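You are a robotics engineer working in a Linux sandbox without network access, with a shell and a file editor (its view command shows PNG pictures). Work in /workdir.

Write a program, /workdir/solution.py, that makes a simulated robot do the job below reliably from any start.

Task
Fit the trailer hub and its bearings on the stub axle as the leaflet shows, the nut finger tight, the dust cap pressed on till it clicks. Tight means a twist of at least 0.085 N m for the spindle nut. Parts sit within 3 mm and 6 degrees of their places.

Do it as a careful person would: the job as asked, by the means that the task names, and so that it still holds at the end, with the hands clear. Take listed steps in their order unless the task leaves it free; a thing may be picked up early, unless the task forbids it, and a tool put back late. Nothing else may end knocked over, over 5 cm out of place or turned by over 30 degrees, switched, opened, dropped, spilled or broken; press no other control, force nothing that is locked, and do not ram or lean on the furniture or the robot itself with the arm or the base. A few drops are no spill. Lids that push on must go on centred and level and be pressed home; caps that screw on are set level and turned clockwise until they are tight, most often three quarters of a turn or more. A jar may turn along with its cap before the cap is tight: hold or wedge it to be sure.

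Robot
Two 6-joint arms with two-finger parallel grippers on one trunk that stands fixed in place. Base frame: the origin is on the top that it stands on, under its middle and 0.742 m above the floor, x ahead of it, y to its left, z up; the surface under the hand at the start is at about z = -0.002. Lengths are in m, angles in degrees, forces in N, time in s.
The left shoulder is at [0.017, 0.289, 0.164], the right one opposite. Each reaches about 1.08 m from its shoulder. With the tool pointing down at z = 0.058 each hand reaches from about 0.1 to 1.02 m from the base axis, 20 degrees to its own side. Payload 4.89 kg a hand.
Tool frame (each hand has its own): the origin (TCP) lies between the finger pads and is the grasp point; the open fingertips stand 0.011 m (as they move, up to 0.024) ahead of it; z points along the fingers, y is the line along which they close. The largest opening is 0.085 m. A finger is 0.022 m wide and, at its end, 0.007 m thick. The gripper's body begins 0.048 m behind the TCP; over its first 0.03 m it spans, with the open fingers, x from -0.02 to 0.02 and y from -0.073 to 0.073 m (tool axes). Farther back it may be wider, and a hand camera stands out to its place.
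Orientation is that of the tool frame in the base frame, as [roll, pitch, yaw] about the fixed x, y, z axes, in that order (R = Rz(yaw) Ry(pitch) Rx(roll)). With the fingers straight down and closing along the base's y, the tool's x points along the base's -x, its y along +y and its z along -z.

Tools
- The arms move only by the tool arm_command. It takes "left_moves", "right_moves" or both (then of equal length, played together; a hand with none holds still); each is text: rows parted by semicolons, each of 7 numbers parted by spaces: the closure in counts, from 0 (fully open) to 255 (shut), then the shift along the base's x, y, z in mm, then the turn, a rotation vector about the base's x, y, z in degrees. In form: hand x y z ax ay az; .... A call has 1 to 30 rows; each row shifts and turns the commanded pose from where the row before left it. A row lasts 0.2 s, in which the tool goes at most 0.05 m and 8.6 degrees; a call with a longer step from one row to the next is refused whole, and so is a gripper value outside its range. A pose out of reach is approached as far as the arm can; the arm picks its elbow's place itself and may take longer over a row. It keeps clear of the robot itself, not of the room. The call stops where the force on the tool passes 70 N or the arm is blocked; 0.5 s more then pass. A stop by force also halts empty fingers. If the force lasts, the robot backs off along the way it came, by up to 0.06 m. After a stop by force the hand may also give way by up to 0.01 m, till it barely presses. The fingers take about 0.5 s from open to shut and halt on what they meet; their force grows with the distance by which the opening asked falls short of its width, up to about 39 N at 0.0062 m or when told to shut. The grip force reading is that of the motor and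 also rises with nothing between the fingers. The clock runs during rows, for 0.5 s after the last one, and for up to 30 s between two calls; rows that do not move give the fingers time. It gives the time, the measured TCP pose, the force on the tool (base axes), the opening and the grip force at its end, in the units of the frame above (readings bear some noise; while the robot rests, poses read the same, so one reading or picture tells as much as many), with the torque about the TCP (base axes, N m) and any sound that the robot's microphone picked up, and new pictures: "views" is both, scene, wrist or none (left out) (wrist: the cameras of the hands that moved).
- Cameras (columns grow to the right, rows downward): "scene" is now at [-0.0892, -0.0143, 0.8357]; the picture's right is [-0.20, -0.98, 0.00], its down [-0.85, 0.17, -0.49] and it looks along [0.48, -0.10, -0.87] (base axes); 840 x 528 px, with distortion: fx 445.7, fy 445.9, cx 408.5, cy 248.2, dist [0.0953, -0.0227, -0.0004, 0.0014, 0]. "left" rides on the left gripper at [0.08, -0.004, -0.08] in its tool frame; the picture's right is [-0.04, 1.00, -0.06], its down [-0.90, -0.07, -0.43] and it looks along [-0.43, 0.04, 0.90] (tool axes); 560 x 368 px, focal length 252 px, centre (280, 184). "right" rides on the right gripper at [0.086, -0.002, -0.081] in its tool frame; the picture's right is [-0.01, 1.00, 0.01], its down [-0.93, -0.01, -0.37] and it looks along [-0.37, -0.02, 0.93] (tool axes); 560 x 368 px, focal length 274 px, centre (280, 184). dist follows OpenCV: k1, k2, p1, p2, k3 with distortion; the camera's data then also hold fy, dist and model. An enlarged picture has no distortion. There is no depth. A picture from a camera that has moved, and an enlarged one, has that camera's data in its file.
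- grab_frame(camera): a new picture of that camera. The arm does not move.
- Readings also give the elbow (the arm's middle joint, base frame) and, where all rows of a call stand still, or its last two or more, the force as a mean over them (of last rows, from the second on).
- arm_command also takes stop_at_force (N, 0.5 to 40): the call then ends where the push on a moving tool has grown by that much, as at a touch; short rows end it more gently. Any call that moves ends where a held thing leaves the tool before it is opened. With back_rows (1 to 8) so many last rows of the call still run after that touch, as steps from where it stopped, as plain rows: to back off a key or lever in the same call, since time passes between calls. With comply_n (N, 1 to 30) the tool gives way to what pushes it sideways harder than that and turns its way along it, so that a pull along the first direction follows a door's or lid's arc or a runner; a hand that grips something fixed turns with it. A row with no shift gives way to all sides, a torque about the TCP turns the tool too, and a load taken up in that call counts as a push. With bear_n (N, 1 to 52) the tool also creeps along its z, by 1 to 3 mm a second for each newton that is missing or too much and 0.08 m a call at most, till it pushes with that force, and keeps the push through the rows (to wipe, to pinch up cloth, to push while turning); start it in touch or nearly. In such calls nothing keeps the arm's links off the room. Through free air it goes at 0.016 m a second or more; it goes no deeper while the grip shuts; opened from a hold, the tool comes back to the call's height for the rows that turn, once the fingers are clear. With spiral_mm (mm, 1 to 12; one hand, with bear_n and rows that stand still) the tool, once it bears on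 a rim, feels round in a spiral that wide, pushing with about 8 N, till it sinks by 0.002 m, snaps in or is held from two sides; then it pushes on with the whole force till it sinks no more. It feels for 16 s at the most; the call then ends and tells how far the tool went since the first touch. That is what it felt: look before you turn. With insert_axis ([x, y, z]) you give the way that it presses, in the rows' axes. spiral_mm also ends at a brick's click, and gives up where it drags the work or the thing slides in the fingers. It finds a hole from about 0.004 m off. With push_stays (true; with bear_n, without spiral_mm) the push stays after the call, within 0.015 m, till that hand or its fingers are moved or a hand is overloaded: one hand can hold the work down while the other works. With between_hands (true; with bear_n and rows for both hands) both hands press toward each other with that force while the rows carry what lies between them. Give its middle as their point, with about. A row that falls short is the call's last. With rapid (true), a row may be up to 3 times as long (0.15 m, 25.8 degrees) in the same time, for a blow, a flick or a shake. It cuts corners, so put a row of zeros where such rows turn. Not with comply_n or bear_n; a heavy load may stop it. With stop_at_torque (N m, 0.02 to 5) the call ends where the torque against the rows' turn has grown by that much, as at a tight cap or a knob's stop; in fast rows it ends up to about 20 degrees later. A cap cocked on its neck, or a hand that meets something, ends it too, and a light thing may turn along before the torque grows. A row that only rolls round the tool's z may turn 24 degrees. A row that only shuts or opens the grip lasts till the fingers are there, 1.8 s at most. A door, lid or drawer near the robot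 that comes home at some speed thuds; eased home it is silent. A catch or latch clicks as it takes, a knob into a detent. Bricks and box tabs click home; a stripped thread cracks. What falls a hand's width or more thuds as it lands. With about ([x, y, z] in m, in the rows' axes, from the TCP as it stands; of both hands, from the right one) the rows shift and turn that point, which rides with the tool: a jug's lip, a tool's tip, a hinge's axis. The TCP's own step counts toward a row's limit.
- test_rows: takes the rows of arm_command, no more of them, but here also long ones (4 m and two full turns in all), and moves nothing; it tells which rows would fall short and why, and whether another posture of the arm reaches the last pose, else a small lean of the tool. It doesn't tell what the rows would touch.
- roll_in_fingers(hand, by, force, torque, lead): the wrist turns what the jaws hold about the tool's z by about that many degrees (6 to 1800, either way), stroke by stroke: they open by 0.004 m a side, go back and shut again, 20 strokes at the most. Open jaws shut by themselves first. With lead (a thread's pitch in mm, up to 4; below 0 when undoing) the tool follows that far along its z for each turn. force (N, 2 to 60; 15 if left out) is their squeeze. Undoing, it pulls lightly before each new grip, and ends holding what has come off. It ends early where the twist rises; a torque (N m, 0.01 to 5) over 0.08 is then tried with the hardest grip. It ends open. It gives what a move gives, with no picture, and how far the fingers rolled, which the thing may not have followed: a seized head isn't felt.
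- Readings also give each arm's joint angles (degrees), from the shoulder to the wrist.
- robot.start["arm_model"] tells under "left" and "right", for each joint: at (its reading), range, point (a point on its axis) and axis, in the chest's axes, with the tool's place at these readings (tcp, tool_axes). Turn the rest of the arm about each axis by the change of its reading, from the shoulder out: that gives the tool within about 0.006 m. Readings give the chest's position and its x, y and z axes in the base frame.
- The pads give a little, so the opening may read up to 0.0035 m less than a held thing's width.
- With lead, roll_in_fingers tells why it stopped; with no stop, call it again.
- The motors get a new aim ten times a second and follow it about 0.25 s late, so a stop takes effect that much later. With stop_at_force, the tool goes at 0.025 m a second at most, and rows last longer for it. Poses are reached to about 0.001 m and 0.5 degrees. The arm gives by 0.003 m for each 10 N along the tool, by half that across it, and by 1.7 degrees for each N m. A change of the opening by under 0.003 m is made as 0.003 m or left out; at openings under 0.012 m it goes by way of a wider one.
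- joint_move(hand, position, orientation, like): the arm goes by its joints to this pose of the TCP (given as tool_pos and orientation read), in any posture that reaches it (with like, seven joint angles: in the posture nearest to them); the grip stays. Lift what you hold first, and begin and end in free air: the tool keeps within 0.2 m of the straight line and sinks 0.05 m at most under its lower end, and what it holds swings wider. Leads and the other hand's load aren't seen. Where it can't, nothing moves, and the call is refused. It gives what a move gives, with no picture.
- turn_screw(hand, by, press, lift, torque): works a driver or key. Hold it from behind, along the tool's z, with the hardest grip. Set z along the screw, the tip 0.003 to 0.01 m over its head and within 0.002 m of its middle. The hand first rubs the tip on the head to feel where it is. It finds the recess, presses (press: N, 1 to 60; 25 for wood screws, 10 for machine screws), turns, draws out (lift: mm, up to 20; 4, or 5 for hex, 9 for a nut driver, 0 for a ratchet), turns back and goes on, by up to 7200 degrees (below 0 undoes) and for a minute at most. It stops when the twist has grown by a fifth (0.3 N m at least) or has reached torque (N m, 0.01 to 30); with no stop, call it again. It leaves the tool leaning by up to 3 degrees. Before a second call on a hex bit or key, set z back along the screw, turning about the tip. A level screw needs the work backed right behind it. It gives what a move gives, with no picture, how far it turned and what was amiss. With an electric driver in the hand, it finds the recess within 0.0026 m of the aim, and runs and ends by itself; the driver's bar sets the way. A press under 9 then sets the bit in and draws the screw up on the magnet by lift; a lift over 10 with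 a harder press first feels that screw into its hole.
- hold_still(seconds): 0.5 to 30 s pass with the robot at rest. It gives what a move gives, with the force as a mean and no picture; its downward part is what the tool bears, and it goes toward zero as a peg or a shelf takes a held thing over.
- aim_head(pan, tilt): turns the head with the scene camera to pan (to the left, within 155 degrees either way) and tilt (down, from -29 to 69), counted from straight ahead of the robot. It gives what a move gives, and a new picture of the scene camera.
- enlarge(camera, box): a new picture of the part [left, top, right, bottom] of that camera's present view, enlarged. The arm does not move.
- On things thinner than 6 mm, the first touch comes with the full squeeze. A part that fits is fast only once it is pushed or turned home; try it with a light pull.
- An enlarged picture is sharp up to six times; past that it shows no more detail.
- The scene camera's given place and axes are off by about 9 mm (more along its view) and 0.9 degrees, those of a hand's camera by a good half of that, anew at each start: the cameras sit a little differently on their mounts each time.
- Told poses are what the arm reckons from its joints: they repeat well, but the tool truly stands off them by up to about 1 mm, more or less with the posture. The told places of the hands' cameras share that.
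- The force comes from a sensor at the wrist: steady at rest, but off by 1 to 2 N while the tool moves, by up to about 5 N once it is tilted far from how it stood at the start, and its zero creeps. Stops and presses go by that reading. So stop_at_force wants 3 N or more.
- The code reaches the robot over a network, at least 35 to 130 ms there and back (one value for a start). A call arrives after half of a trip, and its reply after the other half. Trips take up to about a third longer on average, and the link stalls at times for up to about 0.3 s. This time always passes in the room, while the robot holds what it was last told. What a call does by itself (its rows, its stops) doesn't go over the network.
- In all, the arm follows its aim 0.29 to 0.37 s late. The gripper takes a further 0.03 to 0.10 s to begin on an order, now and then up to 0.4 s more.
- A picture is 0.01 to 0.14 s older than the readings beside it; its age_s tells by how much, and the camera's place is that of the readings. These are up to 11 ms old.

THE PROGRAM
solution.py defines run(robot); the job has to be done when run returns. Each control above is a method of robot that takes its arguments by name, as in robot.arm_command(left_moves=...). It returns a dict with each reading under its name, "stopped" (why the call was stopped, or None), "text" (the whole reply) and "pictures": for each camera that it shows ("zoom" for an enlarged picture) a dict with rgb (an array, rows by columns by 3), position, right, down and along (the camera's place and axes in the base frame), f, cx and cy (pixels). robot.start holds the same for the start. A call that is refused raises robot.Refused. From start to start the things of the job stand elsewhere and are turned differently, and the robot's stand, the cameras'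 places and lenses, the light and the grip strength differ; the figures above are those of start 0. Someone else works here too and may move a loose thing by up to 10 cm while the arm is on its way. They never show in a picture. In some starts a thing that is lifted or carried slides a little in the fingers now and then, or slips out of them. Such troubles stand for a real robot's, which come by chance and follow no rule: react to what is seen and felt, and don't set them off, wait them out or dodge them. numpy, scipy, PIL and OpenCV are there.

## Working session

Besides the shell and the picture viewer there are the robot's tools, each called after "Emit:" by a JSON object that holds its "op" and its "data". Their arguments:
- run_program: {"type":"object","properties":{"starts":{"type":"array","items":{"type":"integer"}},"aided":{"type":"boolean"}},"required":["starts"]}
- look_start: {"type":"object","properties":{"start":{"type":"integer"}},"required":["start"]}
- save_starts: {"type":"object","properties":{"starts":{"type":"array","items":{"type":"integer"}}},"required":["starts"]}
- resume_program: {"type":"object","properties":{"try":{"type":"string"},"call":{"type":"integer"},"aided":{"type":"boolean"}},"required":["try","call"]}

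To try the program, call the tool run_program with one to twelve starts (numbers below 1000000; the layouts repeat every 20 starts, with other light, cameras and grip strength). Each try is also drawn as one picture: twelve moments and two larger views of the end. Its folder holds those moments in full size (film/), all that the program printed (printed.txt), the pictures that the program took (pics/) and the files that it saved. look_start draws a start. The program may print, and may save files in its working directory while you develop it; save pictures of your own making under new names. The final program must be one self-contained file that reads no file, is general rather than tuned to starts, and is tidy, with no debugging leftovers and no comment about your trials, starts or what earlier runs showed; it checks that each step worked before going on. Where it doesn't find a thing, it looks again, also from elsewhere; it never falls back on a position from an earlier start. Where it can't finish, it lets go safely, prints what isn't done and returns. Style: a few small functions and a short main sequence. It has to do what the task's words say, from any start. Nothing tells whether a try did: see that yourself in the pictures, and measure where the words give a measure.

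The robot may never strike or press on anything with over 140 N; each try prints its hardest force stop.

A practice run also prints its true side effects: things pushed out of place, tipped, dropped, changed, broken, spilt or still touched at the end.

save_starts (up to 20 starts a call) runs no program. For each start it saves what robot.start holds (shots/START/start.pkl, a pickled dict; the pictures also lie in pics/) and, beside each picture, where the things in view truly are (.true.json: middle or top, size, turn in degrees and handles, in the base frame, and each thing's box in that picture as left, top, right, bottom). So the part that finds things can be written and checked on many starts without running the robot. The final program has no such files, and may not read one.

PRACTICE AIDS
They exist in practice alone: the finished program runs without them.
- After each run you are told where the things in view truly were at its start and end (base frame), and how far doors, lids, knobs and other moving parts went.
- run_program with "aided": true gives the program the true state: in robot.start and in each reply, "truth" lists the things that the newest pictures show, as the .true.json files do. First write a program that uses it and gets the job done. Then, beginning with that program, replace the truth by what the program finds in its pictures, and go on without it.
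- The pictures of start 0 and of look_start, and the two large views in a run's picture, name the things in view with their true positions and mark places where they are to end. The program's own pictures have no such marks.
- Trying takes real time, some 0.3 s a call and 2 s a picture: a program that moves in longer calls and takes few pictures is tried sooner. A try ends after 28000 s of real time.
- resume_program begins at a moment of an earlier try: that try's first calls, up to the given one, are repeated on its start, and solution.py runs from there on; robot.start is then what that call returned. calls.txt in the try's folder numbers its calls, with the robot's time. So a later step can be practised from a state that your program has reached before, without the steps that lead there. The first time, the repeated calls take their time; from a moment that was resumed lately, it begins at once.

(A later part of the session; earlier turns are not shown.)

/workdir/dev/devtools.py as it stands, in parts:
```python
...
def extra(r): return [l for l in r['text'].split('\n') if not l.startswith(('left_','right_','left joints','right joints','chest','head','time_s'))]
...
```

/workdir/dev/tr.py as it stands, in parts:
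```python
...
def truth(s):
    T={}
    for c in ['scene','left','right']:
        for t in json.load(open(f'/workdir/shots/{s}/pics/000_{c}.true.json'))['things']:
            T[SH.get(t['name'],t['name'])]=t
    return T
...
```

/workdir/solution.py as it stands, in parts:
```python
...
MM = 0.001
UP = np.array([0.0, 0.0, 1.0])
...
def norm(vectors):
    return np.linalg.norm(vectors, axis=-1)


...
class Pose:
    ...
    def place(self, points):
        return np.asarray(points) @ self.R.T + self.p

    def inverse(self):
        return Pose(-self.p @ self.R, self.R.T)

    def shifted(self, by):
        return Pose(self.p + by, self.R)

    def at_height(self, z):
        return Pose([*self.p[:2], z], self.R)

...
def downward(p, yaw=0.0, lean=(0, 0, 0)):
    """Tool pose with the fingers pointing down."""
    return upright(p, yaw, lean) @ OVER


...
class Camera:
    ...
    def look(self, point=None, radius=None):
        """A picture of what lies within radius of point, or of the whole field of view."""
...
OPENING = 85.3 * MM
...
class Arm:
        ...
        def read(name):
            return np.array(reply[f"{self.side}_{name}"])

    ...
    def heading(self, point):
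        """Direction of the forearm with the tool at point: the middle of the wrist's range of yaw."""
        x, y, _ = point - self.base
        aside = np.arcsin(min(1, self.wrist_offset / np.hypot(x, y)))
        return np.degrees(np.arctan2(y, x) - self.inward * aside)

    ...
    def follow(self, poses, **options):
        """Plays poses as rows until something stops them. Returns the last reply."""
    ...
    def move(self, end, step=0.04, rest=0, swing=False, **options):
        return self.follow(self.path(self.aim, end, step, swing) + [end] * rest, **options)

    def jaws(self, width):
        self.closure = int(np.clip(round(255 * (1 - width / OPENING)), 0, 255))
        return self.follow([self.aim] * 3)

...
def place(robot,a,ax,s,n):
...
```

```bash
cd /workdir/dev && cat src/c_vision.py src/d_arm.py
```

```text
# ---------------------------------------------------------------- pictures

def correction(values):
    """Pose from a shift in mm and a turn in degrees."""
    return Pose(values[:3] * MM, turn(values[3:6]))


class View:
    """A picture together with the pose of its camera."""

    def __init__(self, picture, fix=Pose()):
        self.rgb, self.f = picture["rgb"], picture["f"]
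        self.centre = np.array([picture["cx"], picture["cy"]]) - 0.5
        self.size = np.array(self.rgb.shape[1::-1])
        self.told = Pose(picture["position"], np.column_stack([picture[k] for k in ("right", "down", "along")]))
        self.pose = self.told @ fix
        self.hidden = lambda points: np.zeros(len(points), bool)
        self.responses = {}

    def project(self, points, pose=None):
        local = (pose or self.pose).inverse().place(points)
        return local[..., :2] / np.maximum(local[..., 2:], 1e-3) * self.f + self.centre

    def on_plane(self, pixel, z):
        ray = self.pose.R @ [*(pixel - self.centre), self.f]
        return self.pose.p + ray * (z - self.pose.p[2]) / ray[2]

    def pixel_size(self, point):
        return max((point - self.pose.p) @ self.pose.axis, 0.02) / self.f

    def shows(self, pixels):
        return np.all((pixels > 2) & (pixels < self.size - 3), axis=-1)

    def colours(self, points):
        return sample(self.smooth, self.project(points)) ** 2

    @cached_property
    def smooth(self):
        return cv2.GaussianBlur(np.sqrt(self.rgb.astype(np.float32)), (0, 0), 1.0)

    @cached_property
    def slopes(self):
        return slopes(self.smooth)

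    def response(self, shrink):
        """Per direction (eight in a half turn), how clearly the shrunken picture has an edge there."""
        if shrink not in self.responses:
            small = cv2.resize(self.smooth, None, fx=1 / shrink, fy=1 / shrink, interpolation=cv2.INTER_AREA)
            across, down, grain = slopes(small)
            xx, xy, yy = (across * across).sum(2), (across * down).sum(2), (down * down).sum(2)
            maps = [np.maximum((xx - yy) * np.cos(a) + 2 * xy * np.sin(a), 0) / (xx + yy + (5 * grain) ** 2)
                    for a in np.arange(8) * np.pi / 4]
            self.responses[shrink] = [m.astype(np.float32) for m in maps]
        return self.responses[shrink]

    def outline(self, shape, pose):
        """The edge points in sight, their pixels and their normals in the picture."""
        points = pose.place(shape.points)
        pixels = self.project(points)
        along = self.project(pose.place(shape.points + 0.01 * shape.tangents)) - pixels
        seen = shape.visible(pose, self.pose.p) & self.shows(pixels) & ~self.hidden(points)
        normals = along[:, ::-1] * [1, -1] / (norm(along)[:, None] + 1e-12)
        return points[seen], pixels[seen], normals[seen]


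def sample(image, pixels):
    grid = np.asarray(pixels, np.float32)
    flat = grid.reshape(-1, grid.shape[-2], 2)
    values = cv2.remap(image, flat, None, cv2.INTER_LINEAR, borderMode=cv2.BORDER_CONSTANT)
    return values.reshape(grid.shape[:-1] + image.shape[2:])


def slopes(image):
    """Colour gradients across and down, and their usual size where there is no edge."""
    across, down = cv2.Sobel(image, -1, 1, 0) / 8, cv2.Sobel(image, -1, 0, 1) / 8
    grain = np.percentile(np.sqrt((across[::3, ::3] ** 2 + down[::3, ::3] ** 2).sum(2)), 40)
    return across, down, max(grain, 0.012)


def nearest_edges(view, pixels, normals, spread):
    """For each pixel, the distance along its normal to the edges near it, and how sure that is."""
    steps = np.arange(-np.ceil(2.5 * spread) - 1, np.ceil(2.5 * spread) + 2)
    lines = pixels[:, None] + normals[:, None] * steps[:, None]
    across, down, grain = view.slopes
    gx, gy = sample(across, lines), sample(down, lines)
    nx, ny = normals[:, None, :1], normals[:, None, 1:]
    strength, askew = norm(gx * nx + gy * ny), norm(gx * ny - gy * nx)[:, 1:-1]
    before, peak, after = strength[:, :-2], strength[:, 1:-1], strength[:, 2:]
    offsets = steps[1:-1] + np.clip(0.5 * (after - before) / np.maximum(2 * peak - before - after, 1e-6), -1, 1)
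    weights = (peak >= before) * (peak > after) * peak ** 2 / (peak ** 2 + (3 * askew) ** 2 + (3 * grain) ** 2)
    weights = weights ** 2 * np.exp(-0.5 * (offsets / spread) ** 2)
    return (weights * offsets).sum(1) / (weights.sum(1) + 1e-9), weights.max(1)


def fit_pose(shape, pose, views, spreads=(1.6, 1.2, 0.9, 0.7, 0.5, 0.4, 0.3, 0.25, 0.25), rise=5.0, tip=5.0):
    """Draws pose onto the edges in the views. Returns it with the share of its edges that were found.

    spreads (mm) are the search widths of the rounds; rise (mm) and tip (degrees) say how readily the
    height and the tilt give way.
    """
    stiffness = np.diag(1 / np.array([5 * MM, 5 * MM, rise * MM, *np.radians([tip, tip, 5])]) ** 2)
    found = []
    for spread in spreads:
        normal, pull, found = stiffness.copy(), np.zeros(6), []
        middle = shape.middle(pose)
        for view in views:
            points, pixels, normals = view.outline(shape, pose)
            if len(points) < 12:
                return pose, 0.0
            width = max(spread * MM / view.pixel_size(middle), 0.9)
            offsets, sure = nearest_edges(view, pixels, normals, width)
            local = view.pose.inverse().place(points)
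            gain = np.column_stack([normals, -(normals * local[:, :2]).sum(1) / local[:, 2]])
            gain = gain * view.f / local[:, 2:] @ view.pose.R.T
            jacobian = np.hstack([gain, np.cross(points - middle, gain)])
            normal += jacobian.T * sure @ jacobian / width ** 2
            pull += jacobian.T * sure @ offsets / width ** 2
            found.append(sure.mean())
        step = np.linalg.solve(normal, pull)
        pose = shape.posed(middle + step[:3], turn(np.degrees(step[3:])) @ pose.R)
    return pose, float(np.mean(found))


def slide(shape, pose, view, reach, grain=0.8 * MM):
    """Slides pose level, by up to reach, to where its outline suits the picture best: (score, pose)."""
    middle = shape.middle(pose)
    shrink = max(1, round(grain / view.pixel_size(middle)))
    maps = view.response(shrink)
    _, pixels, normals = view.outline(shape, pose)
    if len(pixels) < 12:
        return 0.0, pose
    every = len(pixels) // 150 + 1
    cells = np.round((pixels[::every] + 0.5) / shrink - 0.5).astype(int)
    directions = np.round(np.arctan2(normals[::every, 1], normals[::every, 0]) * 8 / np.pi).astype(int) % 8
    span = int(reach / view.pixel_size(middle) / shrink) + 1
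    total = np.zeros((2 * span + 1, 2 * span + 1), np.float32)
    for (left, top), direction in zip((cells - span).tolist(), directions.tolist()):
        patch = maps[direction][max(top, 0):top + len(total), max(left, 0):left + len(total)]
        total[max(-top, 0):, max(-left, 0):][:patch.shape[0], :patch.shape[1]] += patch
    _, best, _, at = cv2.minMaxLoc(total)
    target = view.on_plane(view.project(middle) + (np.array(at) - span) * shrink, middle[2])
    return best / len(cells), pose.shifted(target - middle)


def best_fit(shape, guesses, views, reach, keep=4, **freedom):
    """Slides every guess over the last view and fits the most promising ones: (pose, score)."""
    slid = sorted((slide(shape, guess, views[-1], reach) for guess in guesses), key=lambda hit: -hit[0])
    return max((fit_pose(shape, pose, views, **freedom) for _, pose in slid[:keep]), key=lambda fit: fit[1])


class Camera:
    """Takes enlarged pictures. fix is the correction of its mount; carrier() the pose of what it rides on."""

    def __init__(self, robot, name, carrier=Pose):
        self.robot, self.name, self.carrier, self.fix = robot, name, carrier, Pose()
        self.whole = View(robot.grab_frame(camera=name)["pictures"][name])
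        self.mount = carrier().inverse() @ self.whole.told

    def look(self, point=None, radius=None):
        """A picture of what lies within radius of point, or of the whole field of view."""
        size = self.whole.size
        half = middle = size / 2
        if point is not None:
            self.whole.pose = self.carrier() @ self.mount @ self.fix
            half = size * np.clip(radius / self.whole.pixel_size(point) / size[1], 1 / 12, 1 / 2)
            middle = np.clip(self.whole.project(point), half, size - half)
        box = np.round([*(middle - half), *(middle + half)]).astype(int).tolist()
        return View(self.robot.enlarge(camera=self.name, box=box)["pictures"]["zoom"], self.fix)


# ---------------------------------------------------------------- arms

OPENING = 85.3 * MM
PARK_HEIGHT = 0.34


def fingertip(width):
    """How far the fingertips stand ahead of the TCP at an opening; they swing on links."""
    return np.sqrt((57.5 * MM) ** 2 - (width / 2 - 5.7 * MM) ** 2) - 33 * MM


class Arm:
    """One arm. aim is the pose last commanded, pose the one last measured."""

    def __init__(self, robot, side, reading):
        self.robot, self.side, self.closure = robot, side, 0
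        self.inward = 1 if side == "right" else -1
        model = reading["arm_model"][side]
        self.base = (np.array(model["point"][0]) + reading["chest position"]) * [1, 1, 0]
        self.wrist_offset = norm(np.subtract(model["point"][5], model["point"][4]))
        self.note(reading)
        self.aim = self.pose
        self.camera = Camera(robot, side, lambda: self.pose)
        self.tip = None

    def note(self, reply):
        def read(name):
            return np.array(reply[f"{self.side}_{name}"])

        self.pose = Pose(read("tool_pos"), Rotation.from_euler("xyz", read("orientation"), degrees=True).as_matrix())
        self.force, self.torque, self.width = read("force"), read("ft_torque"), float(read("width"))
        return reply

    def heading(self, point):
        """Direction of the forearm with the tool at point: the middle of the wrist's range of yaw."""
        x, y, _ = point - self.base
        aside = np.arcsin(min(1, self.wrist_offset / np.hypot(x, y)))
        return np.degrees(np.arctan2(y, x) - self.inward * aside)

    def path(self, start, end, step=0.04, swing=False):
        """Poses one row apart, on a straight line or swinging round the arm's base."""
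        ends = []
        for pose in (start, end):
            x, y, z = pose.p - self.base
            heading = self.heading(pose.p)
            ends.append([*pose.p, np.hypot(x, y), np.degrees(np.arctan2(y, x)),
                         heading + wrap((pose @ OVER).yaw - heading), *lean_of(-pose.axis)])
        change = np.subtract(ends[1], ends[0])
        arc = np.radians(change[4]) * max(ends[0][3], ends[1][3])
        length = norm([arc, change[2], change[3]] if swing else change[:3])
        count = int(max(length / step, (abs(change[5]) + norm(change[6:])) / 8)) + 1
        return [downward(self.base + turn(UP * v[4]) @ [v[3], 0, v[2]] if swing else v[:3], v[5], v[6:])
                for v in np.linspace(*ends, count + 1)[1:]]

    def rows(self, poses):
        steps = [[*(b.p - a.p) / MM, *turn_of(b.R @ a.R.T)] for a, b in zip([self.aim, *poses], poses)]
        text = "; ".join(f"{self.closure} " + " ".join(f"{v:.4f}" for v in step) for step in steps)
        return {f"{self.side}_moves": text}

    def can_follow(self, poses):
        """Whether the arm gets through these poses, swinging from one to the next."""
        way = []
        for start, end in zip([self.aim, *poses], poses):
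            way += self.path(start, end, swing=True)[::-6][::-1]
        return "fall short" not in self.robot.test_rows(**self.rows(way))["text"]

    def follow(self, poses, **options):
        """Plays poses as rows until something stops them. Returns the last reply."""
        for first in range(0, len(poses), 30):
            batch = poses[first:first + 30]
            reply = self.note(self.robot.arm_command(**self.rows(batch), **options))
            gave_way = reply["stopped"] or "bear_n" in options or "comply_n" in options
            self.aim = self.pose if gave_way else batch[-1]
            if reply["stopped"]:
                break
        return reply

    def move(self, end, step=0.04, rest=0, swing=False, **options):
        return self.follow(self.path(self.aim, end, step, swing) + [end] * rest, **options)

    def jaws(self, width):
        self.closure = int(np.clip(round(255 * (1 - width / OPENING)), 0, 255))
        return self.follow([self.aim] * 3)

    def park(self):
        """Swings the arm round behind its base, out of the way of the other arm and of the head's view."""
        spot = self.base + turn(UP * -138 * self.inward) @ [0.5, 0, PARK_HEIGHT]
        if norm(self.pose.p - spot) > 0.02:
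            self.move(self.aim.at_height(max(self.aim.p[2], PARK_HEIGHT)))
            self.move(downward(spot, self.heading(spot)), swing=True)
```

```bash
cd /workdir/dev && cat src/e_bench.py src/f_axle.py devtools.py main_exp1.py load.py mont.py; cat ../runs/012_start0/printed.txt
```

```text
# ---------------------------------------------------------------- the bench

MAP_CELL = 2 * MM
MAP_CORNER = np.array([-0.14, -0.62])
MAP_POINTS = MAP_CORNER + np.moveaxis(np.mgrid[:480, :700], 0, -1) * MAP_CELL


def from_above(view, z):
    """The picture laid out on the map at height z, in units of the bench's own colour."""
    colours = view.colours(np.dstack([MAP_POINTS, np.full(MAP_POINTS.shape[:2], z)]))
    return colours / np.median(colours[90:330, 130:530], axis=(0, 1))


def patches(mask, trim):
    """The connected patches of a mask that survive trimming by so many cells."""
    kernel = np.ones((trim, trim), np.uint8)
    labels, count = ndimage.label(cv2.morphologyEx(ndimage.binary_fill_holes(mask).astype(np.uint8), cv2.MORPH_OPEN, kernel))
    return [labels == k + 1 for k in range(count)]


def rectangle(patch):
    """Middle, sides and yaw (within 45 degrees) of the smallest rectangle round a patch."""
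    middle, sides, yaw = cv2.minAreaRect((MAP_POINTS[patch] / MM).astype(np.float32))
    sides = sides if abs(wrap(yaw, 180)) <= 45 else sides[::-1]
    return np.array(middle) * MM, np.array(sides) * MM, wrap(yaw, 90)


def blue_plates(view):
    """Rough poses of the blue squares with something in their middle, the likeliest first."""
    red, green, blue = np.moveaxis(from_above(view, PLATE_SIZE[2]), -1, 0)
    mask = blue > 0.6 * (red + green) + 0.15
    boxes = [rectangle(patch) for patch in patches(mask, 3)]
    boxes.sort(key=lambda box: norm(box[1] - PLATE_SIZE[:2]))
    return [upright([*middle, 0], yaw) for middle, sides, yaw in boxes
            if min(sides) > 0.1 and mask[norm(MAP_POINTS - middle) < 0.04].mean() < 0.8]


# ---------------------------------------------------------------- the axle as a target for the cameras

AXLE_MARKS = np.vstack([AXLE_BOLTS, UP * AXLE_HEIGHT])
MARK_RADII = np.array([4.5] * 4 + [5.0] * 4 + [6.8]) * MM


def bright_spot(view, rim):
    """Pixel at the middle of the bright face expected inside the points rim; NaN if it is not there."""
    outline = view.project(rim)
    area = cv2.contourArea(outline.astype(np.float32))
    span = int(1.3 * np.sqrt(area))
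    grid = np.round(outline.mean(0)) + np.moveaxis(np.mgrid[-span:span + 1, -span:span + 1], 0, -1)
    light = sample(view.smooth, grid)[..., :2].mean(2) ** 2
    core = norm(grid - outline.mean(0)) < 0.3 * np.sqrt(area)
    face, ground = np.percentile(light[core], 70), np.median(light)
    labels, _ = ndimage.label(light > 0.6 * face + 0.4 * ground)
    spot = labels == np.bincount(labels[core], labels[core] > 0).argmax()
    if face < 1.15 * ground or not 0.65 < spot.sum() / area < 1.35 or not view.shows(grid[spot]).all():
        return np.full(2, np.nan)
    return grid[spot].mean(0)


def axle_marks(view, guess):
    """Pixels of the bolt heads and of the tip of the bare axle."""
    guesses = [Pose(view.pose.p + (guess.p - view.pose.p) * far, guess.R @ turn(UP * yaw))
               for far in np.arange(0.88, 1.13, 0.03) for yaw in (-3, 0, 3)]
    pose, score = best_fit(Shape("axle"), guesses, [view], 0.04)
    marks = np.array([bright_spot(view, pose.place(mark + circle(r))) for mark, r in zip(AXLE_MARKS, MARK_RADII)])
    if score < 0.3 or np.isfinite(marks[:, 0]).sum() < 4:
        raise Trouble("the stub axle was not recognised")
    return marks


def adjust(views, axle, scale, known):
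    """Solves for the camera's correction and, unless known, for the axle's pose and size."""
    marks = [axle_marks(view, axle) for view in views]

    def unpack(x):
        return correction(x), upright(axle.p + x[6:9] * MM, axle.yaw + x[9]), scale + x[10] / 100

    def misfit(x):
        fix, pose, size = unpack(x)
        points = pose.place(AXLE_MARKS * size)
        errors = np.ravel([(view.project(points, view.told @ fix) - seen) * view.pixel_size(axle.p) / (0.2 * MM)
                           for view, seen in zip(views, marks)])
        return np.concatenate([errors[np.isfinite(errors)], x[:3] / 8, x[3:6] / 0.8, x[6:] / (1e-3 if known else 1e3)])

    solution = least_squares(misfit, np.zeros(11))
    solution = least_squares(misfit, solution.x, loss="soft_l1")
    if np.median(abs(solution.fun)) > 2.5:
        raise Trouble("the views of the stub axle do not agree")
    return unpack(solution.x)


import pickle, time
np.set_printoptions(precision=4,suppress=True,linewidth=170)
SH={'dust cap':'cap','large taper bearing':'large bearing','nut retainer':'retainer','small taper bearing':'small bearing','spindle nut':'nut','thrust washer':'washer','trailer hub':'hub'}
def tru(r): return {SH.get(t['name'],t['name']):t for t in r.get('truth',[])}
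LOG=[]
def extra(r): return [l for l in r['text'].split('\n') if not l.startswith(('left_','right_','left joints','right joints','chest','head','time_s'))]
class Spy:
    """records every call"""
    def __init__(s,robot): s.r=robot; s.start=robot.start; s.Refused=robot.Refused; s.tag=''; s.truth=tru(robot.start); s.last=robot.start; s.n=0; s.f=open('trace.txt','w')
    def __getattr__(s,name):
        def call(**k):
            r=getattr(s.r,name)(**k); s.truth.update(tru(r)); s.n+=1
            if 'time_s' in r: s.last=r
            for c,p in r.get('pictures',{}).items():
                LOG.append(dict(n=s.n,tag=s.tag,camera=k.get('camera','scene'),file=f'{s.n:03d}_{c}.png',pic={a:b for a,b in p.items() if a!='rgb'},truth=tru(r),reading={a:b for a,b in s.last.items() if a.startswith(('left_','right_'))}))
            side='left' if 'left_moves' in k or k.get('hand')=='left' else 'right' if 'right_moves' in k or k.get('hand')=='right' else getattr(s,'__dict__').get('side','left')
            s.__dict__['side']=side
            o={a:b for a,b in k.items() if not a.endswith('_moves')}
            m=k.get(side+'_moves')
            if m:
                a=np.array([[float(x) for x in row.split()] for row in m.split(';')]); m=f'{side[0]} n{len(a)} g{a[-1,0]:.0f} {np.round(a[:,1:].sum(0),1).tolist()}'
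            st=' '.join(str(r[side+'_'+x]) for x in ('tool_pos','orientation','force','ft_torque','width')) if side+'_tool_pos' in r else ''
            s.f.write(f"{s.n} {r.get('time_s','')} {name} {m or ''} {o or ''} -> {st} {r['stopped'] or ''} {extra(r) if name not in ('enlarge','grab_frame') and extra(r) else ''}\n"); s.f.flush()
            return r
        return call
    def say(s,*a):
        t=' '.join(str(x) for x in a); s.f.write('# '+t+'\n'); s.f.flush()
def save(): pickle.dump(LOG,open('log.pkl','wb'))
def calibrate(a,ax):
    h=a.heading(ax.p); V=[]
    a.move(downward(ax.p+UP*PARK_HEIGHT,h),swing=True)
    for yaw,pitch,x,y,d in [(0,0,0,0,.19),(-90,0,0,0.0,.07),(-30,25,-0.02,0.05,.07),(30,-20,0.03,-0.05,.07),(90,0,0,0,.07),(0,0,0,0,0.06)]:
        a.move(downward(ax.p+UP*0.135,h+yaw)@Pose(R=turn([0,pitch,0]))@Pose([x,y,-d]),rest=4); V.append(a.camera.look(ax.p+UP*0.02,0.125))
    a.camera.fix,ax,s=adjust(V,ax,1,False)
    return ax,s
GRIP={'large bearing':(3,45),'hub':(27,56),'small bearing':(8,40),'washer':(-1,37),'nut':(3,27),'retainer':(2,36),'cap':(15,49)}
def guesses(sh,c,R=np.eye(3),lean=18):
    return [sh.posed(c,R@upright(c,y,l).R) for l in [(0,0,0)]+list(circle(lean,0,8)) for y in ((0,15,30,45) if sh.name=='nut' else (0,))]
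def place(robot,a,ax,s,n):
    sh=Shape(n,s); c=np.array(robot.truth[n]['centre']); y=a.heading(c); robot.say(n)
    a.jaws(OPENING); a.move(a.aim.at_height(0.23)); a.move(downward([*c[:2],0.23],y),swing=True)
    a.move(downward(c+UP*0.08,y),rest=3)
    P,sc=best_fit(sh,guesses(sh,c),[a.camera.look(c,sh.radius+0.012)],0.012)
    if n=='nut': y+=wrap(P.yaw+30+90-y,60)
    if n=='hub': y+=wrap(robot.truth[n]['yaw']-y,90)
    h,w=np.array(GRIP[n])*MM*s
    G=downward(P.place(UP*(h+fingertip(w))),y)
    a.jaws(w+0.014); a.move(G.shifted(UP*0.04)); a.move(G,stop_at_force=6); a.jaws(0)
    held=a.pose.inverse()@P
    a.move(a.aim.at_height(0.23))
    y=a.heading(ax.p)
    if n=='hub': y+=wrap(ax.yaw-y,90)
    tip=ax.place(UP*AXLE_HEIGHT*s)
    a.move(downward([*tip[:2],0.23],y),swing=True)
    a.move(downward(tip+UP*(0.008+held.p[2]),y),rest=3)
    v=a.camera.look(sh.middle(a.pose@held),sh.radius+0.008); v.hidden=lambda X:abs(a.pose.inverse().place(X)[:,1])>a.width/2-0.001
    Q,sc2=best_fit(sh,[a.pose@held],[v],0.005); held2=a.pose.inverse()@Q
    cv2.imwrite(f'hand_{n[:3]}.png',draw(v,[(sh,Q)]))
    print(n,'%.2f %.2f'%(sc,sc2),'w',a.width,'held',held.p/MM,held2.p/MM,'tilt',lean_of(Q.axis).round(1),'F',a.force)
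    a.move(Pose(a.aim.p+(tip-Q.p)*[1,1,0],a.aim.R),rest=2)
    r=a.move(a.aim.shifted(-UP*0.105),stop_at_force=10)
    a.follow([a.aim]*3)
    print('   bottom at %.1f'%(((a.pose@held2).p[2]-ax.p[2])/MM/s),r['stopped'],a.force,a.torque,extra(r))
    return held2
def leave(robot,a,ax,s,n):
    a.jaws(a.width+0.012); a.move(a.aim.at_height(ax.p[2]+0.17),step=0.02,rest=2); a.jaws(OPENING); a.camera.look(ax.p+UP*0.1,0.05)
    t=robot.truth[n]; print('   true',t['centre'],t['tilt'],t['yaw'],(np.array(t['foot_top_z'])-ax.p[2])/MM/s,'hub yaw',robot.truth['hub']['yaw'])
def draw(v,items):
    im=v.rgb[:,:,::-1].copy()
    for sh,pose in items:
        for u in v.outline(sh,pose)[1]: cv2.circle(im,tuple(np.round(u*16).astype(int)),10,(0,0,255),-1,cv2.LINE_AA,4)
    return im
def run(robot):
    robot=Spy(robot)
    a,b=[Arm(robot,s,robot.start) for s in ('left','right')]
    b.park()
    ax,s=calibrate(a,upright([0.339,0.036,0],-5.6)); print(ax.p,ax.yaw,s,a.camera.fix.p,turn_of(a.camera.fix.R))
    tip=ax.place(UP*AXLE_HEIGHT*s)
    a.jaws(0); a.move(a.aim.at_height(tip[2]+0.031)); a.move(Pose([*tip[:2],a.aim.p[2]],a.aim.R),rest=3)
    a.move(a.aim.shifted(-UP*0.015),step=0.001,stop_at_force=4); a.follow([a.aim]*3); print('touch',(a.pose.p-tip)/MM,a.force)
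    a.move(a.aim.shifted(-UP*0.002),rest=3); print('touch',(a.pose.p-tip)/MM,a.force)
    a.move(a.aim.shifted(UP*0.03))
    for n in ['large bearing','hub','small bearing','washer']:
        place(robot,a,ax,s,n); leave(robot,a,ax,s,n)
    place(robot,a,ax,s,'nut')
    save()
import glob,json,os,sys
exec(''.join(open(f).read() for f in sorted(glob.glob('/workdir/dev/src/*.py'))+['/workdir/dev/devtools.py']))
from mont import mont
def rundir(n): return n if str(n).startswith('/') else sorted(glob.glob('/workdir/runs/*'))[-1] if n in('-',-1) else glob.glob(f'/workdir/runs/{int(n):03d}_*')[0]
def picture(f):
    p={k:(np.array(v) if isinstance(v,list) else v) for k,v in json.load(open(f[:-4]+'.json')).items()}; p['rgb']=cv2.imread(f)[:,:,::-1].copy(); return p
def log(n):
    d=rundir(n); L=pickle.load(open(d+'/log.pkl','rb'))
    fs=sorted((f for f in glob.glob(d+'/pics/*.png') if '/000_' not in f),key=lambda f:int(os.path.basename(f).split('_')[0]))[-len(L):]
    for l,f in zip(L,fs): l['file']=f
    return L
def view(l,fix=Pose()): return View(dict(l['pic'],rgb=cv2.imread(l['file'])[:,:,::-1].copy()),fix)
def draw(v,items,text=''):
    im=v.rgb[:,:,::-1].copy()
    for sh,pose in items:
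        for u in v.outline(sh,pose)[1]: cv2.circle(im,tuple(np.round(u*16).astype(int)),10,(0,0,255),-1,cv2.LINE_AA,4)
    cv2.putText(im,text,(5,20),0,0.6,(0,255,255),2)
    return im
def runs(*ns): return [d for n in ns for d in sorted(glob.glob(f'/workdir/runs/{n:03d}_*'),key=lambda d:int(d.split('start')[1]))]
def cal(d):
    C=pickle.load(open(d+'/cal.pkl','rb'))
    return {k:(Pose(v[0],v[1]),Pose(v[2],v[3]),v[4]) for k,v in C.items()}
import sys,glob,cv2,numpy as np
def mont(ims,out,cols=3,w=560):
    h=int(w*368/560)
    ims=[cv2.resize(i,(w,h),interpolation=cv2.INTER_AREA) if i.shape[:2]!=(h,w) else i for i in ims]
    while len(ims)%cols: ims.append(np.zeros_like(ims[0]))
    cv2.imwrite(out,np.vstack([np.hstack(ims[i:i+cols]) for i in range(0,len(ims),cols)]))
def last(k=-1): return sorted(glob.glob('/workdir/runs/*'))[k]
if __name__=='__main__':
    run=last() if sys.argv[1]=='-' else glob.glob(f'/workdir/runs/{int(sys.argv[1]):03d}_*')[0]
    f=[x for x in sorted(glob.glob(run+'/pics/*.png')) if '/000_' not in x]
    f=eval('f['+sys.argv[2]+']') if ':' in sys.argv[2] else [x for x in f if int(x.split('/')[-1][:3]) in eval('['+sys.argv[2]+']')]
    ims=[]
    for x in f:
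        i=cv2.imread(x); cv2.putText(i,x.split('/')[-1][:-4],(5,20),0,0.7,(0,255,255),2); ims.append(i)
    mont(ims,'/workdir/dev/a.png',int(sys.argv[3]) if len(sys.argv)>3 else 3,int(sys.argv[4]) if len(sys.argv)>4 else 560)
[ 0.3391  0.0355 -0.0019] -5.715716379755392 0.9987618322809786 [0.0014 0.0023 0.0013] [-0.4605  0.113  -0.0286]
touch [-0.0677  0.2719 23.8792] [ 0.5 -0.5  0. ]
touch [-0.0677  0.2719 23.8792] [-0.5  0.5  5.2]
large bearing 0.03 0.00 w 0.0 held [ 3.2462  6.7872 24.1645] [ 3.2462  6.7872 24.1645] tilt [16.6 -4.   0. ] F [ 0.3 -0.3  0.1]
   bottom at 134.7 stopped in row 1 (left hand): the force on the tool changed by as much as was asked; the commanded pose now lies on the row's line, as far along as the tool got [0.3 0.  1.2] [0.04 0.07 0.  ] ["stopped in row 1 (left hand): the force on the tool changed by as much as was asked; the commanded pose now lies on the row's line, as far along as the tool got"]
   true [0.544, 0.062, 0.006] 0 43.0 [-0.0881 15.9317] hub yaw 8.0
hub 0.69 0.65 w 0.0554 held [-0.2347  0.2934 47.1017] [ 0.4072  0.061  46.798 ] tilt [-0.3  0.1  0. ] F [  0.9  -0.9 -15.6]
   bottom at 43.0 stopped in row 3 (left hand): the force on the tool changed by as much as was asked; the commanded pose now lies on the row's line, as far along as the tool got [  0.3  -1.  -15.4] [0.15 0.05 0.01] ["stopped in row 3 (left hand): the force on the tool changed by as much as was asked; the commanded pose now lies on the row's line, as far along as the tool got"]
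   true [0.339, 0.037, 0.068] 1 -5.0 [40.9627 99.0346] hub yaw -5.0
small bearing 0.86 0.83 w 0.04 held [ 0.036   0.5202 31.0962] [ 0.1624  0.0319 30.9418] tilt [-0.1 -0.   0. ] F [ 0.7 -0.4 -0.9]
   bottom at 102.1 stopped in row 2 (left hand): the force on the tool changed by as much as was asked; the commanded pose now lies on the row's line, as far along as the tool got [ 0.3 -1.1 -2.5] [0.07 0.05 0.02] ["stopped in row 2 (left hand): the force on the tool changed by as much as was asked; the commanded pose now lies on the row's line, as far along as the tool got"]
   true [0.339, 0.036, 0.107] 0 165.0 [101.0371 117.0569] hub yaw -5.0
washer 0.75 0.73 w 0.0364 held [-0.482  -0.0332 22.7621] [-0.9805  0.0673 22.6868] tilt [ 0.2 -0.3  0. ] F [ 0.1 -0.7 -0.1]
   bottom at 117.7 stopped in row 1 (left hand): the force on the tool changed by as much as was asked; the commanded pose now lies on the row's line, as far along as the tool got [0.6 0.  0.3] [0.   0.07 0.  ] ["stopped in row 1 (left hand): the force on the tool changed by as much as was asked; the commanded pose now lies on the row's line, as far along as the tool got"]
   true [0.339, 0.036, 0.117] 0 -78.0 [117.0569 121.0619] hub yaw -5.0
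nut 0.74 0.81 w 0.0266 held [-0.636   0.4864 27.0753] [-0.688   0.1607 27.4687] tilt [-0.2 -0.2  0. ] F [ 0.2 -0.7  0.1]
   bottom at 121.6 stopped in row 1 (left hand): the force on the tool changed by as much as was asked; the commanded pose now lies on the row's line, as far along as the tool got [ 0.9 -0.2  0.3] [0.07 0.13 0.01] ["stopped in row 1 (left hand): the force on the tool changed by as much as was asked; the commanded pose now lies on the row's line, as far along as the tool got"]
```

```bash
cd /workdir/dev && python3 - <<'E'
s=open('main_exp1.py').read()
s=s.replace("""    a.move(downward(c+UP*0.08,y),rest=3)
""","""    a.move(downward(c+UP*0.08,y),rest=3)
    a.camera.look(); c2=np.array(robot.truth[n]['centre'])
    if norm(c2-c)>0.005: c=c2; print('moved'); y=a.heading(c); a.move(downward(c+UP*0.08,y),rest=3)
""")
s=s.replace("""    return held2
""","""    if n!='nut':
      for f in (10,20,35):
        r=a.follow([a.aim]*8,bear_n=f)
        print('   bear',f,'bottom at %.1f'%(((a.pose@held2).p[2]-ax.p[2])/MM/s),a.force,a.torque,extra(r))
    return held2
""")
s=s.replace(",r['stopped'],a.force,a.torque,extra(r))",",bool(r['stopped']),a.force,a.torque)")
open('main_exp2.py','w').write(s)
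E
cat src/*.py devtools.py main_exp2.py > ../solution.py
```

```text
(no output)
```

Emit:
{"op": "run_program", "data": {"starts": [0], "aided": true}}

```text
start 0: the program ran to its end; ended at 215 s after 138 calls; force stops 0; side effects: hub nut is still touched; picture: runs/013_start0/film.png
truly, at the start (base frame, m): large taper bearing middle [0.484, 0.091, 0.006], turned 43.0 degrees; trailer hub middle [0.371, 0.231, 0.026], turned 8.0 degrees; small taper bearing middle [0.494, 0.001, 0.006], turned 172.0 degrees; thrust washer middle [0.281, -0.139, 0.018], turned -96.0 degrees; nut retainer middle [0.208, -0.33, 0.006], turned 77.0 degrees; spindle nut middle [0.508, -0.245, 0.004], turned -145.0 degrees; dust cap middle [0.515, 0.174, 0.021], turned 87.0 degrees; leaflet middle [0.677, -0.012, 0.137], turned -96.0 degrees
truly, at the end (base frame, m): large taper bearing middle [0.339, 0.036, 0.051], turned 27.0 degrees; trailer hub middle [0.339, 0.036, 0.072], turned -5.0 degrees; small taper bearing middle [0.537, 0.057, 0.006], turned 171.0 degrees; thrust washer middle [0.339, 0.036, 0.094], turned -72.0 degrees; nut retainer middle [0.208, -0.33, 0.006], turned 77.0 degrees; spindle nut middle [0.339, 0.036, 0.125], turned -129.0 degrees; dust cap middle [0.515, 0.174, 0.021], turned 87.0 degrees; leaflet middle [0.677, -0.012, 0.137], turned -96.0 degrees
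[ 0.3391  0.0355 -0.002 ] -5.706629234496329 0.998772523094871 [0.0014 0.0024 0.0014] [-0.4466  0.1084 -0.0369]
touch [-0.7605  0.4758 24.0673] [ 0.5 -0.4  0.2]
touch [-0.7605  0.4758 23.9673] [-0.6  0.8  5.3]
large bearing 0.86 0.82 w 0.0446 held [ 0.5749  0.4277 25.5226] [ 0.809   0.2082 25.1219] tilt [0. 0. 0.] F [ 0.2 -0.5 -0.5]
   bottom at 61.6 True [0.3 0.4 0.3] [-0.01  0.1  -0.01]
   bear 10 bottom at 61.6 [-1.8  2.2  8.2] [-0.1   0.01  0.01] []
   bear 20 bottom at 61.6 [-1.6  2.4 18.5] [0.01 0.11 0.12] []
   bear 35 bottom at 61.5 [-6.4  6.2 33.7] [-0.07 -0.04 -0.02] []
   true [0.339, 0.037, 0.051] 0 26.0 [45.0569 61.0766] hub yaw 8.0
hub 0.69 0.64 w 0.0554 held [-0.0776 -0.4563 41.1871] [-0.1268  0.1681 40.9907] tilt [-0. -0.  0.] F [  0.1  -0.3 -15.2]
   bottom at 47.0 True [  1.1   0.4 -15.6] [-0.05  0.15  0.01]
   bear 10 bottom at 46.8 [ 0.8  0.9 -3.6] [-0.06  0.15  0.03] []
   bear 20 bottom at 46.8 [-1.2  3.2  3.3] [-0.19 -0.12  0.05] []
   bear 35 bottom at 46.7 [-4.7  1.6 18.6] [ 0.65 -0.21 -0.11] []
   true [0.339, 0.036, 0.072] 0 -6.0 [ 46.0581 102.1269] hub yaw -6.0
small bearing 0.86 0.00 w 0.0 held [-0.9114  0.8355 24.0276] [-0.9114  0.8355 24.0276] tilt [0.2 0.1 0. ] F [ 0.7 -0.5  0.4]
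   bottom at 134.8 True [ 0.3 -0.4  0.3] [0.05 0.04 0.01]
   bear 10 bottom at 134.7 [-2.   1.8 10.3] [0.06 0.07 0.01] []
   bear 20 bottom at 134.7 [-3.7  3.6 20.3] [0.11 0.16 0.01] []
   bear 35 bottom at 134.7 [-6.8  6.1 35.6] [0.2  0.24 0.01] []
   true [0.537, 0.057, 0.006] 0 171.0 [ 0.0016 16.0213] hub yaw -6.0
washer 0.74 0.76 w 0.036 held [ 0.461  -1.0007 13.1096] [-0.4384  0.0653 13.1032] tilt [0.2 0.1 0. ] F [ 0.7  0.2 -0.2]
   bottom at 112.9 True [ 0.5 -0.2  0.2] [0.06 0.09 0.01]
   bear 10 bottom at 112.9 [ 0.   3.1 10.9] [-0.07  0.25 -0.01] []
   bear 20 bottom at 112.8 [-1.1 -0.1 18.7] [ 0.33 -0.11 -0.05] []
   bear 35 bottom at 112.8 [-6.2  0.  34.6] [ 0.52 -0.15 -0.13] []
   true [0.339, 0.036, 0.094] 10 -72.0 [ 91.1134 102.1269] hub yaw -5.0
nut 0.73 0.79 w 0.0266 held [-1.4031  0.0053 23.2697] [-1.4138  0.1945 25.0242] tilt [-0.1 -0.7  0. ] F [ 0.4  0.1 -0.3]
   bottom at 121.7 True [ 0.8 -0.6  0.5] [0.03 0.08 0.01]
```

```bash
cd /workdir/runs/013_start0 && sed -n '22,75p' trace.txt | cut -c1-260
```

```text
22 39.9 arm_command l n15 g255 [0.0, 0.0, -15.0, 0.0, 0.0, 0.0] {'stop_at_force': 4} -> [0.3383, 0.036, 0.1569] [179.9, 0.1, 141.6] [0.3, -0.5, 0.5] [0.08, 0.03, 0.02] 0.0 stopped in row 8 (left hand): the force on the tool changed by as much as was asked; the
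23 41.1 arm_command l n3 g255 [0.0, 0.0, 0.0, 0.0, 0.0, 0.0]  -> [0.3383, 0.036, 0.1569] [179.9, 0.1, 141.6] [0.5, -0.4, 0.2] [0.06, 0.07, 0.02] 0.0  
24 42.5 arm_command l n4 g255 [0.0, 0.0, -2.0, 0.0, 0.0, 0.0]  -> [0.3383, 0.036, 0.1568] [179.9, 0.1, 141.6] [-0.6, 0.8, 5.3] [0.05, 0.11, 0.01] 0.0  
25 43.4 arm_command l n1 g255 [0.0, 0.0, 30.0, 0.0, 0.0, 0.0]  -> [0.3382, 0.036, 0.1848] [179.9, 0.2, 141.6] [-0.1, -0.6, -0.7] [0.1, -0.01, 0.01] 0.0  
# large bearing
26 45.2 arm_command l n3 g0 [0.0, 0.0, 0.0, 0.0, 0.0, 0.0]  -> [0.3382, 0.036, 0.1845] [179.9, 0.1, 141.6] [0.2, -0.6, -0.9] [0.09, 0.03, -0.01] 0.0853  
27 46.2 arm_command l n2 g0 [0.0, 0.0, 45.1, 0.0, 0.0, 0.0]  -> [0.3387, 0.0359, 0.2301] [179.9, 0.2, 141.6] [0.5, 0.0, 0.3] [0.01, 0.07, -0.01] 0.0853  
28 47.9 arm_command l n5 g0 [145.7, 55.0, 0.0, -0.0, 0.1, 14.3]  -> [0.4845, 0.0907, 0.2302] [-179.9, -0.4, 155.9] [0.9, -0.3, -0.5] [0.06, 0.12, 0.01] 0.0853  
29 49.9 arm_command l n7 g0 [0.0, 0.0, -144.0, 0.0, 0.0, 0.0]  -> [0.484, 0.0904, 0.0859] [179.9, -0.2, 155.9] [0.5, -0.4, 0.0] [0.07, 0.07, 0.0] 0.0853  
30  enlarge  {'camera': 'left', 'box': [0, 0, 560, 368]} ->   
31  enlarge  {'camera': 'left', 'box': [200, 134, 353, 234]} ->   
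32 51.5 arm_command l n3 g79 [0.0, 0.0, 0.0, 0.0, 0.0, 0.0]  -> [0.484, 0.0904, 0.0859] [179.9, -0.2, 155.9] [0.3, -0.2, 0.1] [0.04, 0.04, 0.01] 0.059  
33 52.3 arm_command l n1 g79 [1.3, -0.8, -23.1, 0.0, 0.0, 0.0]  -> [0.4857, 0.0897, 0.0626] [179.9, -0.3, 155.9] [0.6, -0.5, 0.4] [0.08, 0.09, 0.01] 0.059  
34 54.6 arm_command l n2 g79 [0.0, 0.0, -40.0, 0.0, 0.0, 0.0] {'stop_at_force': 6} -> [0.4859, 0.0895, 0.0233] [179.9, -0.2, 155.9] [0.2, 0.0, -0.1] [0.0, 0.03, 0.01] 0.059  
35 56.2 arm_command l n3 g255 [0.0, 0.0, 0.0, 0.0, 0.0, 0.0]  -> [0.4858, 0.0895, 0.0234] [179.9, -0.2, 155.9] [0.2, -0.4, 0.1] [0.07, 0.06, 0.0] 0.0446  
36 58.0 arm_command l n6 g255 [0.0, 0.0, 207.1, 0.0, 0.0, 0.0]  -> [0.4856, 0.0902, 0.2304] [179.9, -0.3, 155.9] [0.0, -0.5, -0.7] [0.06, 0.0, 0.0] 0.0446  
37 59.8 arm_command l n5 g255 [-146.2, -54.7, 0.0, 0.0, 0.0, -14.4]  -> [0.3393, 0.0348, 0.2295] [179.9, -0.2, 141.3] [0.2, -0.3, -0.8] [0.06, 0.03, 0.01] 0.0446  
38 61.4 arm_command l n5 g255 [0.0, 0.0, -63.6, 0.0, 0.0, 0.0]  -> [0.3389, 0.0345, 0.1668] [179.9, -0.2, 141.3] [0.2, -0.5, -0.5] [0.07, 0.04, 0.01] 0.0446  
39  enlarge  {'camera': 'left', 'box': [184, 175, 382, 305]} ->   
40 62.7 arm_command l n3 g255 [0.7, 0.3, 0.0, 0.0, 0.0, 0.0]  -> [0.34, 0.0355, 0.1666] [179.9, -0.2, 141.3] [0.2, -0.6, -0.6] [0.09, 0.03, 0.0] 0.0446  
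41 67.0 arm_command l n3 g255 [0.0, 0.0, -105.0, 0.0, 0.0, 0.0] {'stop_at_force': 10} -> [0.3401, 0.0345, 0.0846] [179.9, -0.1, 141.3] [-0.4, 0.8, 1.4] [-0.03, 0.05, -0.01] 0.0446 stopped in row 3 (left hand): the force on the tool changed by as much as was as
42 68.2 arm_command l n3 g255 [0.0, 0.0, 0.0, 0.0, 0.0, 0.0]  -> [0.3401, 0.0345, 0.0846] [179.9, -0.1, 141.3] [0.3, 0.4, 0.3] [-0.01, 0.1, -0.01] 0.0446  
43 70.5 arm_command l n8 g255 [0.0, 0.0, 0.0, 0.0, 0.0, 0.0] {'bear_n': 10} -> [0.3401, 0.0343, 0.0846] [180.0, 0.1, 141.3] [-1.8, 2.2, 8.2] [-0.1, 0.01, 0.01] 0.0446  
44 72.7 arm_command l n8 g255 [0.0, 0.0, 0.0, 0.0, 0.0, 0.0] {'bear_n': 20} -> [0.3403, 0.0343, 0.0846] [180.0, 0.3, 141.3] [-1.6, 2.4, 18.5] [0.01, 0.11, 0.12] 0.0446  
45 74.9 arm_command l n8 g255 [0.0, 0.0, 0.0, 0.0, 0.0, 0.0] {'bear_n': 35} -> [0.3404, 0.0342, 0.0846] [-180.0, 0.5, 141.3] [-6.4, 6.2, 33.7] [-0.07, -0.04, -0.02] 0.0443  
46 77.3 arm_command l n3 g87 [0.0, 0.0, 0.0, 0.0, 0.0, 0.0]  -> [0.3404, 0.0341, 0.0846] [-180.0, 0.4, 141.3] [0.5, -0.5, -0.2] [0.08, 0.08, 0.0] 0.0565  
47 79.3 arm_command l n7 g87 [0.0, 0.0, 83.4, 0.0, 0.0, 0.0]  -> [0.3402, 0.035, 0.1548] [-179.8, -0.1, 141.3] [0.5, -0.6, -0.6] [0.09, 0.06, 0.0] 0.0565  
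48 80.7 arm_command l n3 g0 [0.0, 0.0, 0.0, 0.0, 0.0, 0.0]  -> [0.3402, 0.035, 0.1547] [-179.8, 0.0, 141.3] [0.0, -0.4, -0.2] [0.07, 0.0, -0.01] 0.0853  
49  enlarge  {'camera': 'left', 'box': [154, 118, 400, 280]} ->   
# hub
50 82.0 arm_command l n3 g0 [0.0, 0.0, 0.0, 0.0, 0.0, 0.0]  -> [0.3402, 0.035, 0.1547] [-179.8, 0.0, 141.3] [0.4, -0.3, -0.7] [0.06, 0.06, -0.01] 0.0853  
51 83.0 arm_command l n2 g0 [0.0, 0.0, 62.0, 0.0, 0.0, 0.0]  -> [0.3397, 0.0353, 0.2168] [-179.8, 0.0, 141.3] [0.4, 0.0, -0.3] [0.01, 0.06, 0.0] 0.0853  
52 84.9 arm_command l n6 g0 [30.6, 196.8, 0.0, 0.2, 0.5, 27.8]  -> [0.3704, 0.2322, 0.2162] [-179.8, -0.3, 169.3] [0.3, -0.5, 0.3] [0.08, 0.04, 0.0] 0.0853  
53 86.9 arm_command l n7 g0 [0.0, 0.0, -124.0, 0.0, 0.0, 0.0]  -> [0.3708, 0.232, 0.0924] [-180.0, -0.6, 169.3] [0.4, -0.1, 0.3] [0.02, 0.06, 0.01] 0.0853  
54  enlarge  {'camera': 'left', 'box': [0, 0, 560, 368]} ->   
55  enlarge  {'camera': 'left', 'box': [105, 83, 446, 307]} ->   
56 88.5 arm_command l n3 g46 [0.0, 0.0, 0.0, 0.0, 0.0, 0.0]  -> [0.3708, 0.232, 0.0924] [-180.0, -0.6, 169.3] [0.4, -0.5, 0.4] [0.07, 0.06, 0.0] 0.0706  
57 89.8 arm_command l n3 g46 [1.2, -0.3, -21.2, 0.0, 0.0, 18.9]  -> [0.372, 0.2316, 0.0707] [-180.0, -0.8, -171.6] [0.4, -0.5, 0.0] [0.08, 0.07, 0.0] 0.0706  
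58 92.2 arm_command l n1 g46 [0.0, 0.0, -40.0, 0.0, 0.0, 0.0] {'stop_at_force': 6} -> [0.3721, 0.2312, 0.0362] [-179.9, -0.5, -171.8] [0.9, -0.4, -0.2] [0.07, 0.11, 0.0] 0.0716 stopped in row 1 (left hand): the force on the tool changed by as much as was asked
59 93.6 arm_command l n3 g255 [0.0, 0.0, 0.0, 0.0, 0.0, 0.0]  -> [0.3722, 0.2312, 0.039] [-179.9, -0.2, -171.8] [3.6, -2.4, 0.1] [0.4, -0.09, -0.06] 0.0554  
60 96.1 arm_command l n5 g255 [0.0, 0.0, 193.8, 0.0, 0.0, 0.0]  -> [0.3722, 0.231, 0.2298] [179.9, -0.8, -171.8] [0.2, -0.6, -15.8] [0.08, 0.02, 0.0] 0.0554  
61 97.9 arm_command l n6 g255 [-33.0, -195.7, 0.0, 0.1, -0.5, -13.9]  -> [0.3391, 0.035, 0.2297] [180.0, -0.3, 174.2] [1.0, -0.2, -16.0] [0.05, 0.13, -0.01] 0.0554  
62 99.5 arm_command l n5 g255 [0.0, 0.0, -48.0, 0.0, 0.0, 0.0]  -> [0.3388, 0.036, 0.1818] [-179.9, -0.3, 174.3] [0.1, -0.3, -15.2] [0.06, 0.04, 0.0] 0.0554  
63  enlarge  {'camera': 'left', 'box': [54, 68, 510, 368]} ->   
64 100.8 arm_command l n3 g255 [0.3, -0.6, 0.0, 0.0, 0.0, 0.0]  -> [0.3397, 0.0349, 0.1821] [-179.9, -0.3, 174.3] [0.2, 0.1, -15.1] [-0.01, 0.03, 0.0] 0.0554  
65 105.7 arm_command l n3 g255 [0.0, 0.0, -105.0, 0.0, 0.0, 0.0] {'stop_at_force': 10} -> [0.3396, 0.0352, 0.0858] [-179.9, -0.3, 174.3] [0.8, 0.2, -16.1] [-0.03, 0.11, 0.01] 0.0554 stopped in row 3 (left hand): the force on the tool changed by as much as was 
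66 106.9 arm_command l n3 g255 [0.0, 0.0, 0.0, 0.0, 0.0, 0.0]  -> [0.3397, 0.0351, 0.0859] [-179.9, -0.3, 174.3] [1.1, 0.4, -15.6] [-0.05, 0.15, 0.01] 0.0554  
67 109.2 arm_command l n8 g255 [0.0, 0.0, 0.0, 0.0, 0.0, 0.0] {'bear_n': 10} -> [0.3395, 0.035, 0.0857] [180.0, -0.2, 174.2] [0.8, 0.9, -3.6] [-0.06, 0.15, 0.03] 0.0554  
68 111.4 arm_command l n8 g255 [0.0, 0.0, 0.0, 0.0, 0.0, 0.0] {'bear_n': 20} -> [0.3396, 0.035, 0.0857] [180.0, -0.2, 174.3] [-1.2, 3.2, 3.3] [-0.19, -0.12, 0.05] 0.0554  
69 113.6 arm_command l n8 g255 [0.0, 0.0, 0.0, 0.0, 0.0, 0.0] {'bear_n': 35} -> [0.34, 0.0349, 0.0856] [-179.9, 0.0, 174.3] [-4.7, 1.6, 18.6] [0.65, -0.21, -0.11] 0.0554  
70 116.1 arm_command l n3 g54 [0.0, 0.0, 0.0, 0.0, 0.0, 0.0]  -> [0.3391, 0.0355, 0.0856] [180.0, 0.0, 174.3] [0.1, -0.2, -0.3] [0.02, 0.03, -0.01] 0.0677  
71 118.2 arm_command l n7 g54 [0.0, 0.0, 82.4, 0.0, 0.0, 0.0]  -> [0.3397, 0.0356, 0.1563] [180.0, 0.0, 174.3] [0.7, -0.5, -0.4] [0.09, 0.09, 0.0] 0.0677  
72 119.6 arm_command l n3 g0 [0.0, 0.0, 0.0, 0.0, 0.0, 0.0]  -> [0.3397, 0.0356, 0.1563] [180.0, 0.0, 174.3] [0.6, -0.2, 0.2] [0.04, 0.09, -0.01] 0.0853  
73  enlarge  {'camera': 'left', 'box': [156, 119, 399, 279]} ->   
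```

```bash
cd /workdir/dev && python3 - <<'E'
s=open('main_exp2.py').read()
s=s.replace("""    held=a.pose.inverse()@P
""","""    if a.width<0.01: print('missed'); a.jaws(OPENING); a.move(a.aim.at_height(0.3)); a.camera.look(); return place(robot,a,ax,s,n)
    held=a.pose.inverse()@P
""")
s=s.replace("""    if n!='nut':
      for f in (10,20,35):
        r=a.follow([a.aim]*8,bear_n=f)
        print('   bear',f,""","""    if n in('small bearing','cap'):
      for f in range(8):
        r=a.move(a.aim.shifted(-UP*0.003),rest=3)
        if a.force[2]>40: break
        print('   bear',f,""")
open('main_exp2.py','w').write(s)
E
cat src/*.py devtools.py main_exp2.py > ../solution.py
```

```text
(no output)
```

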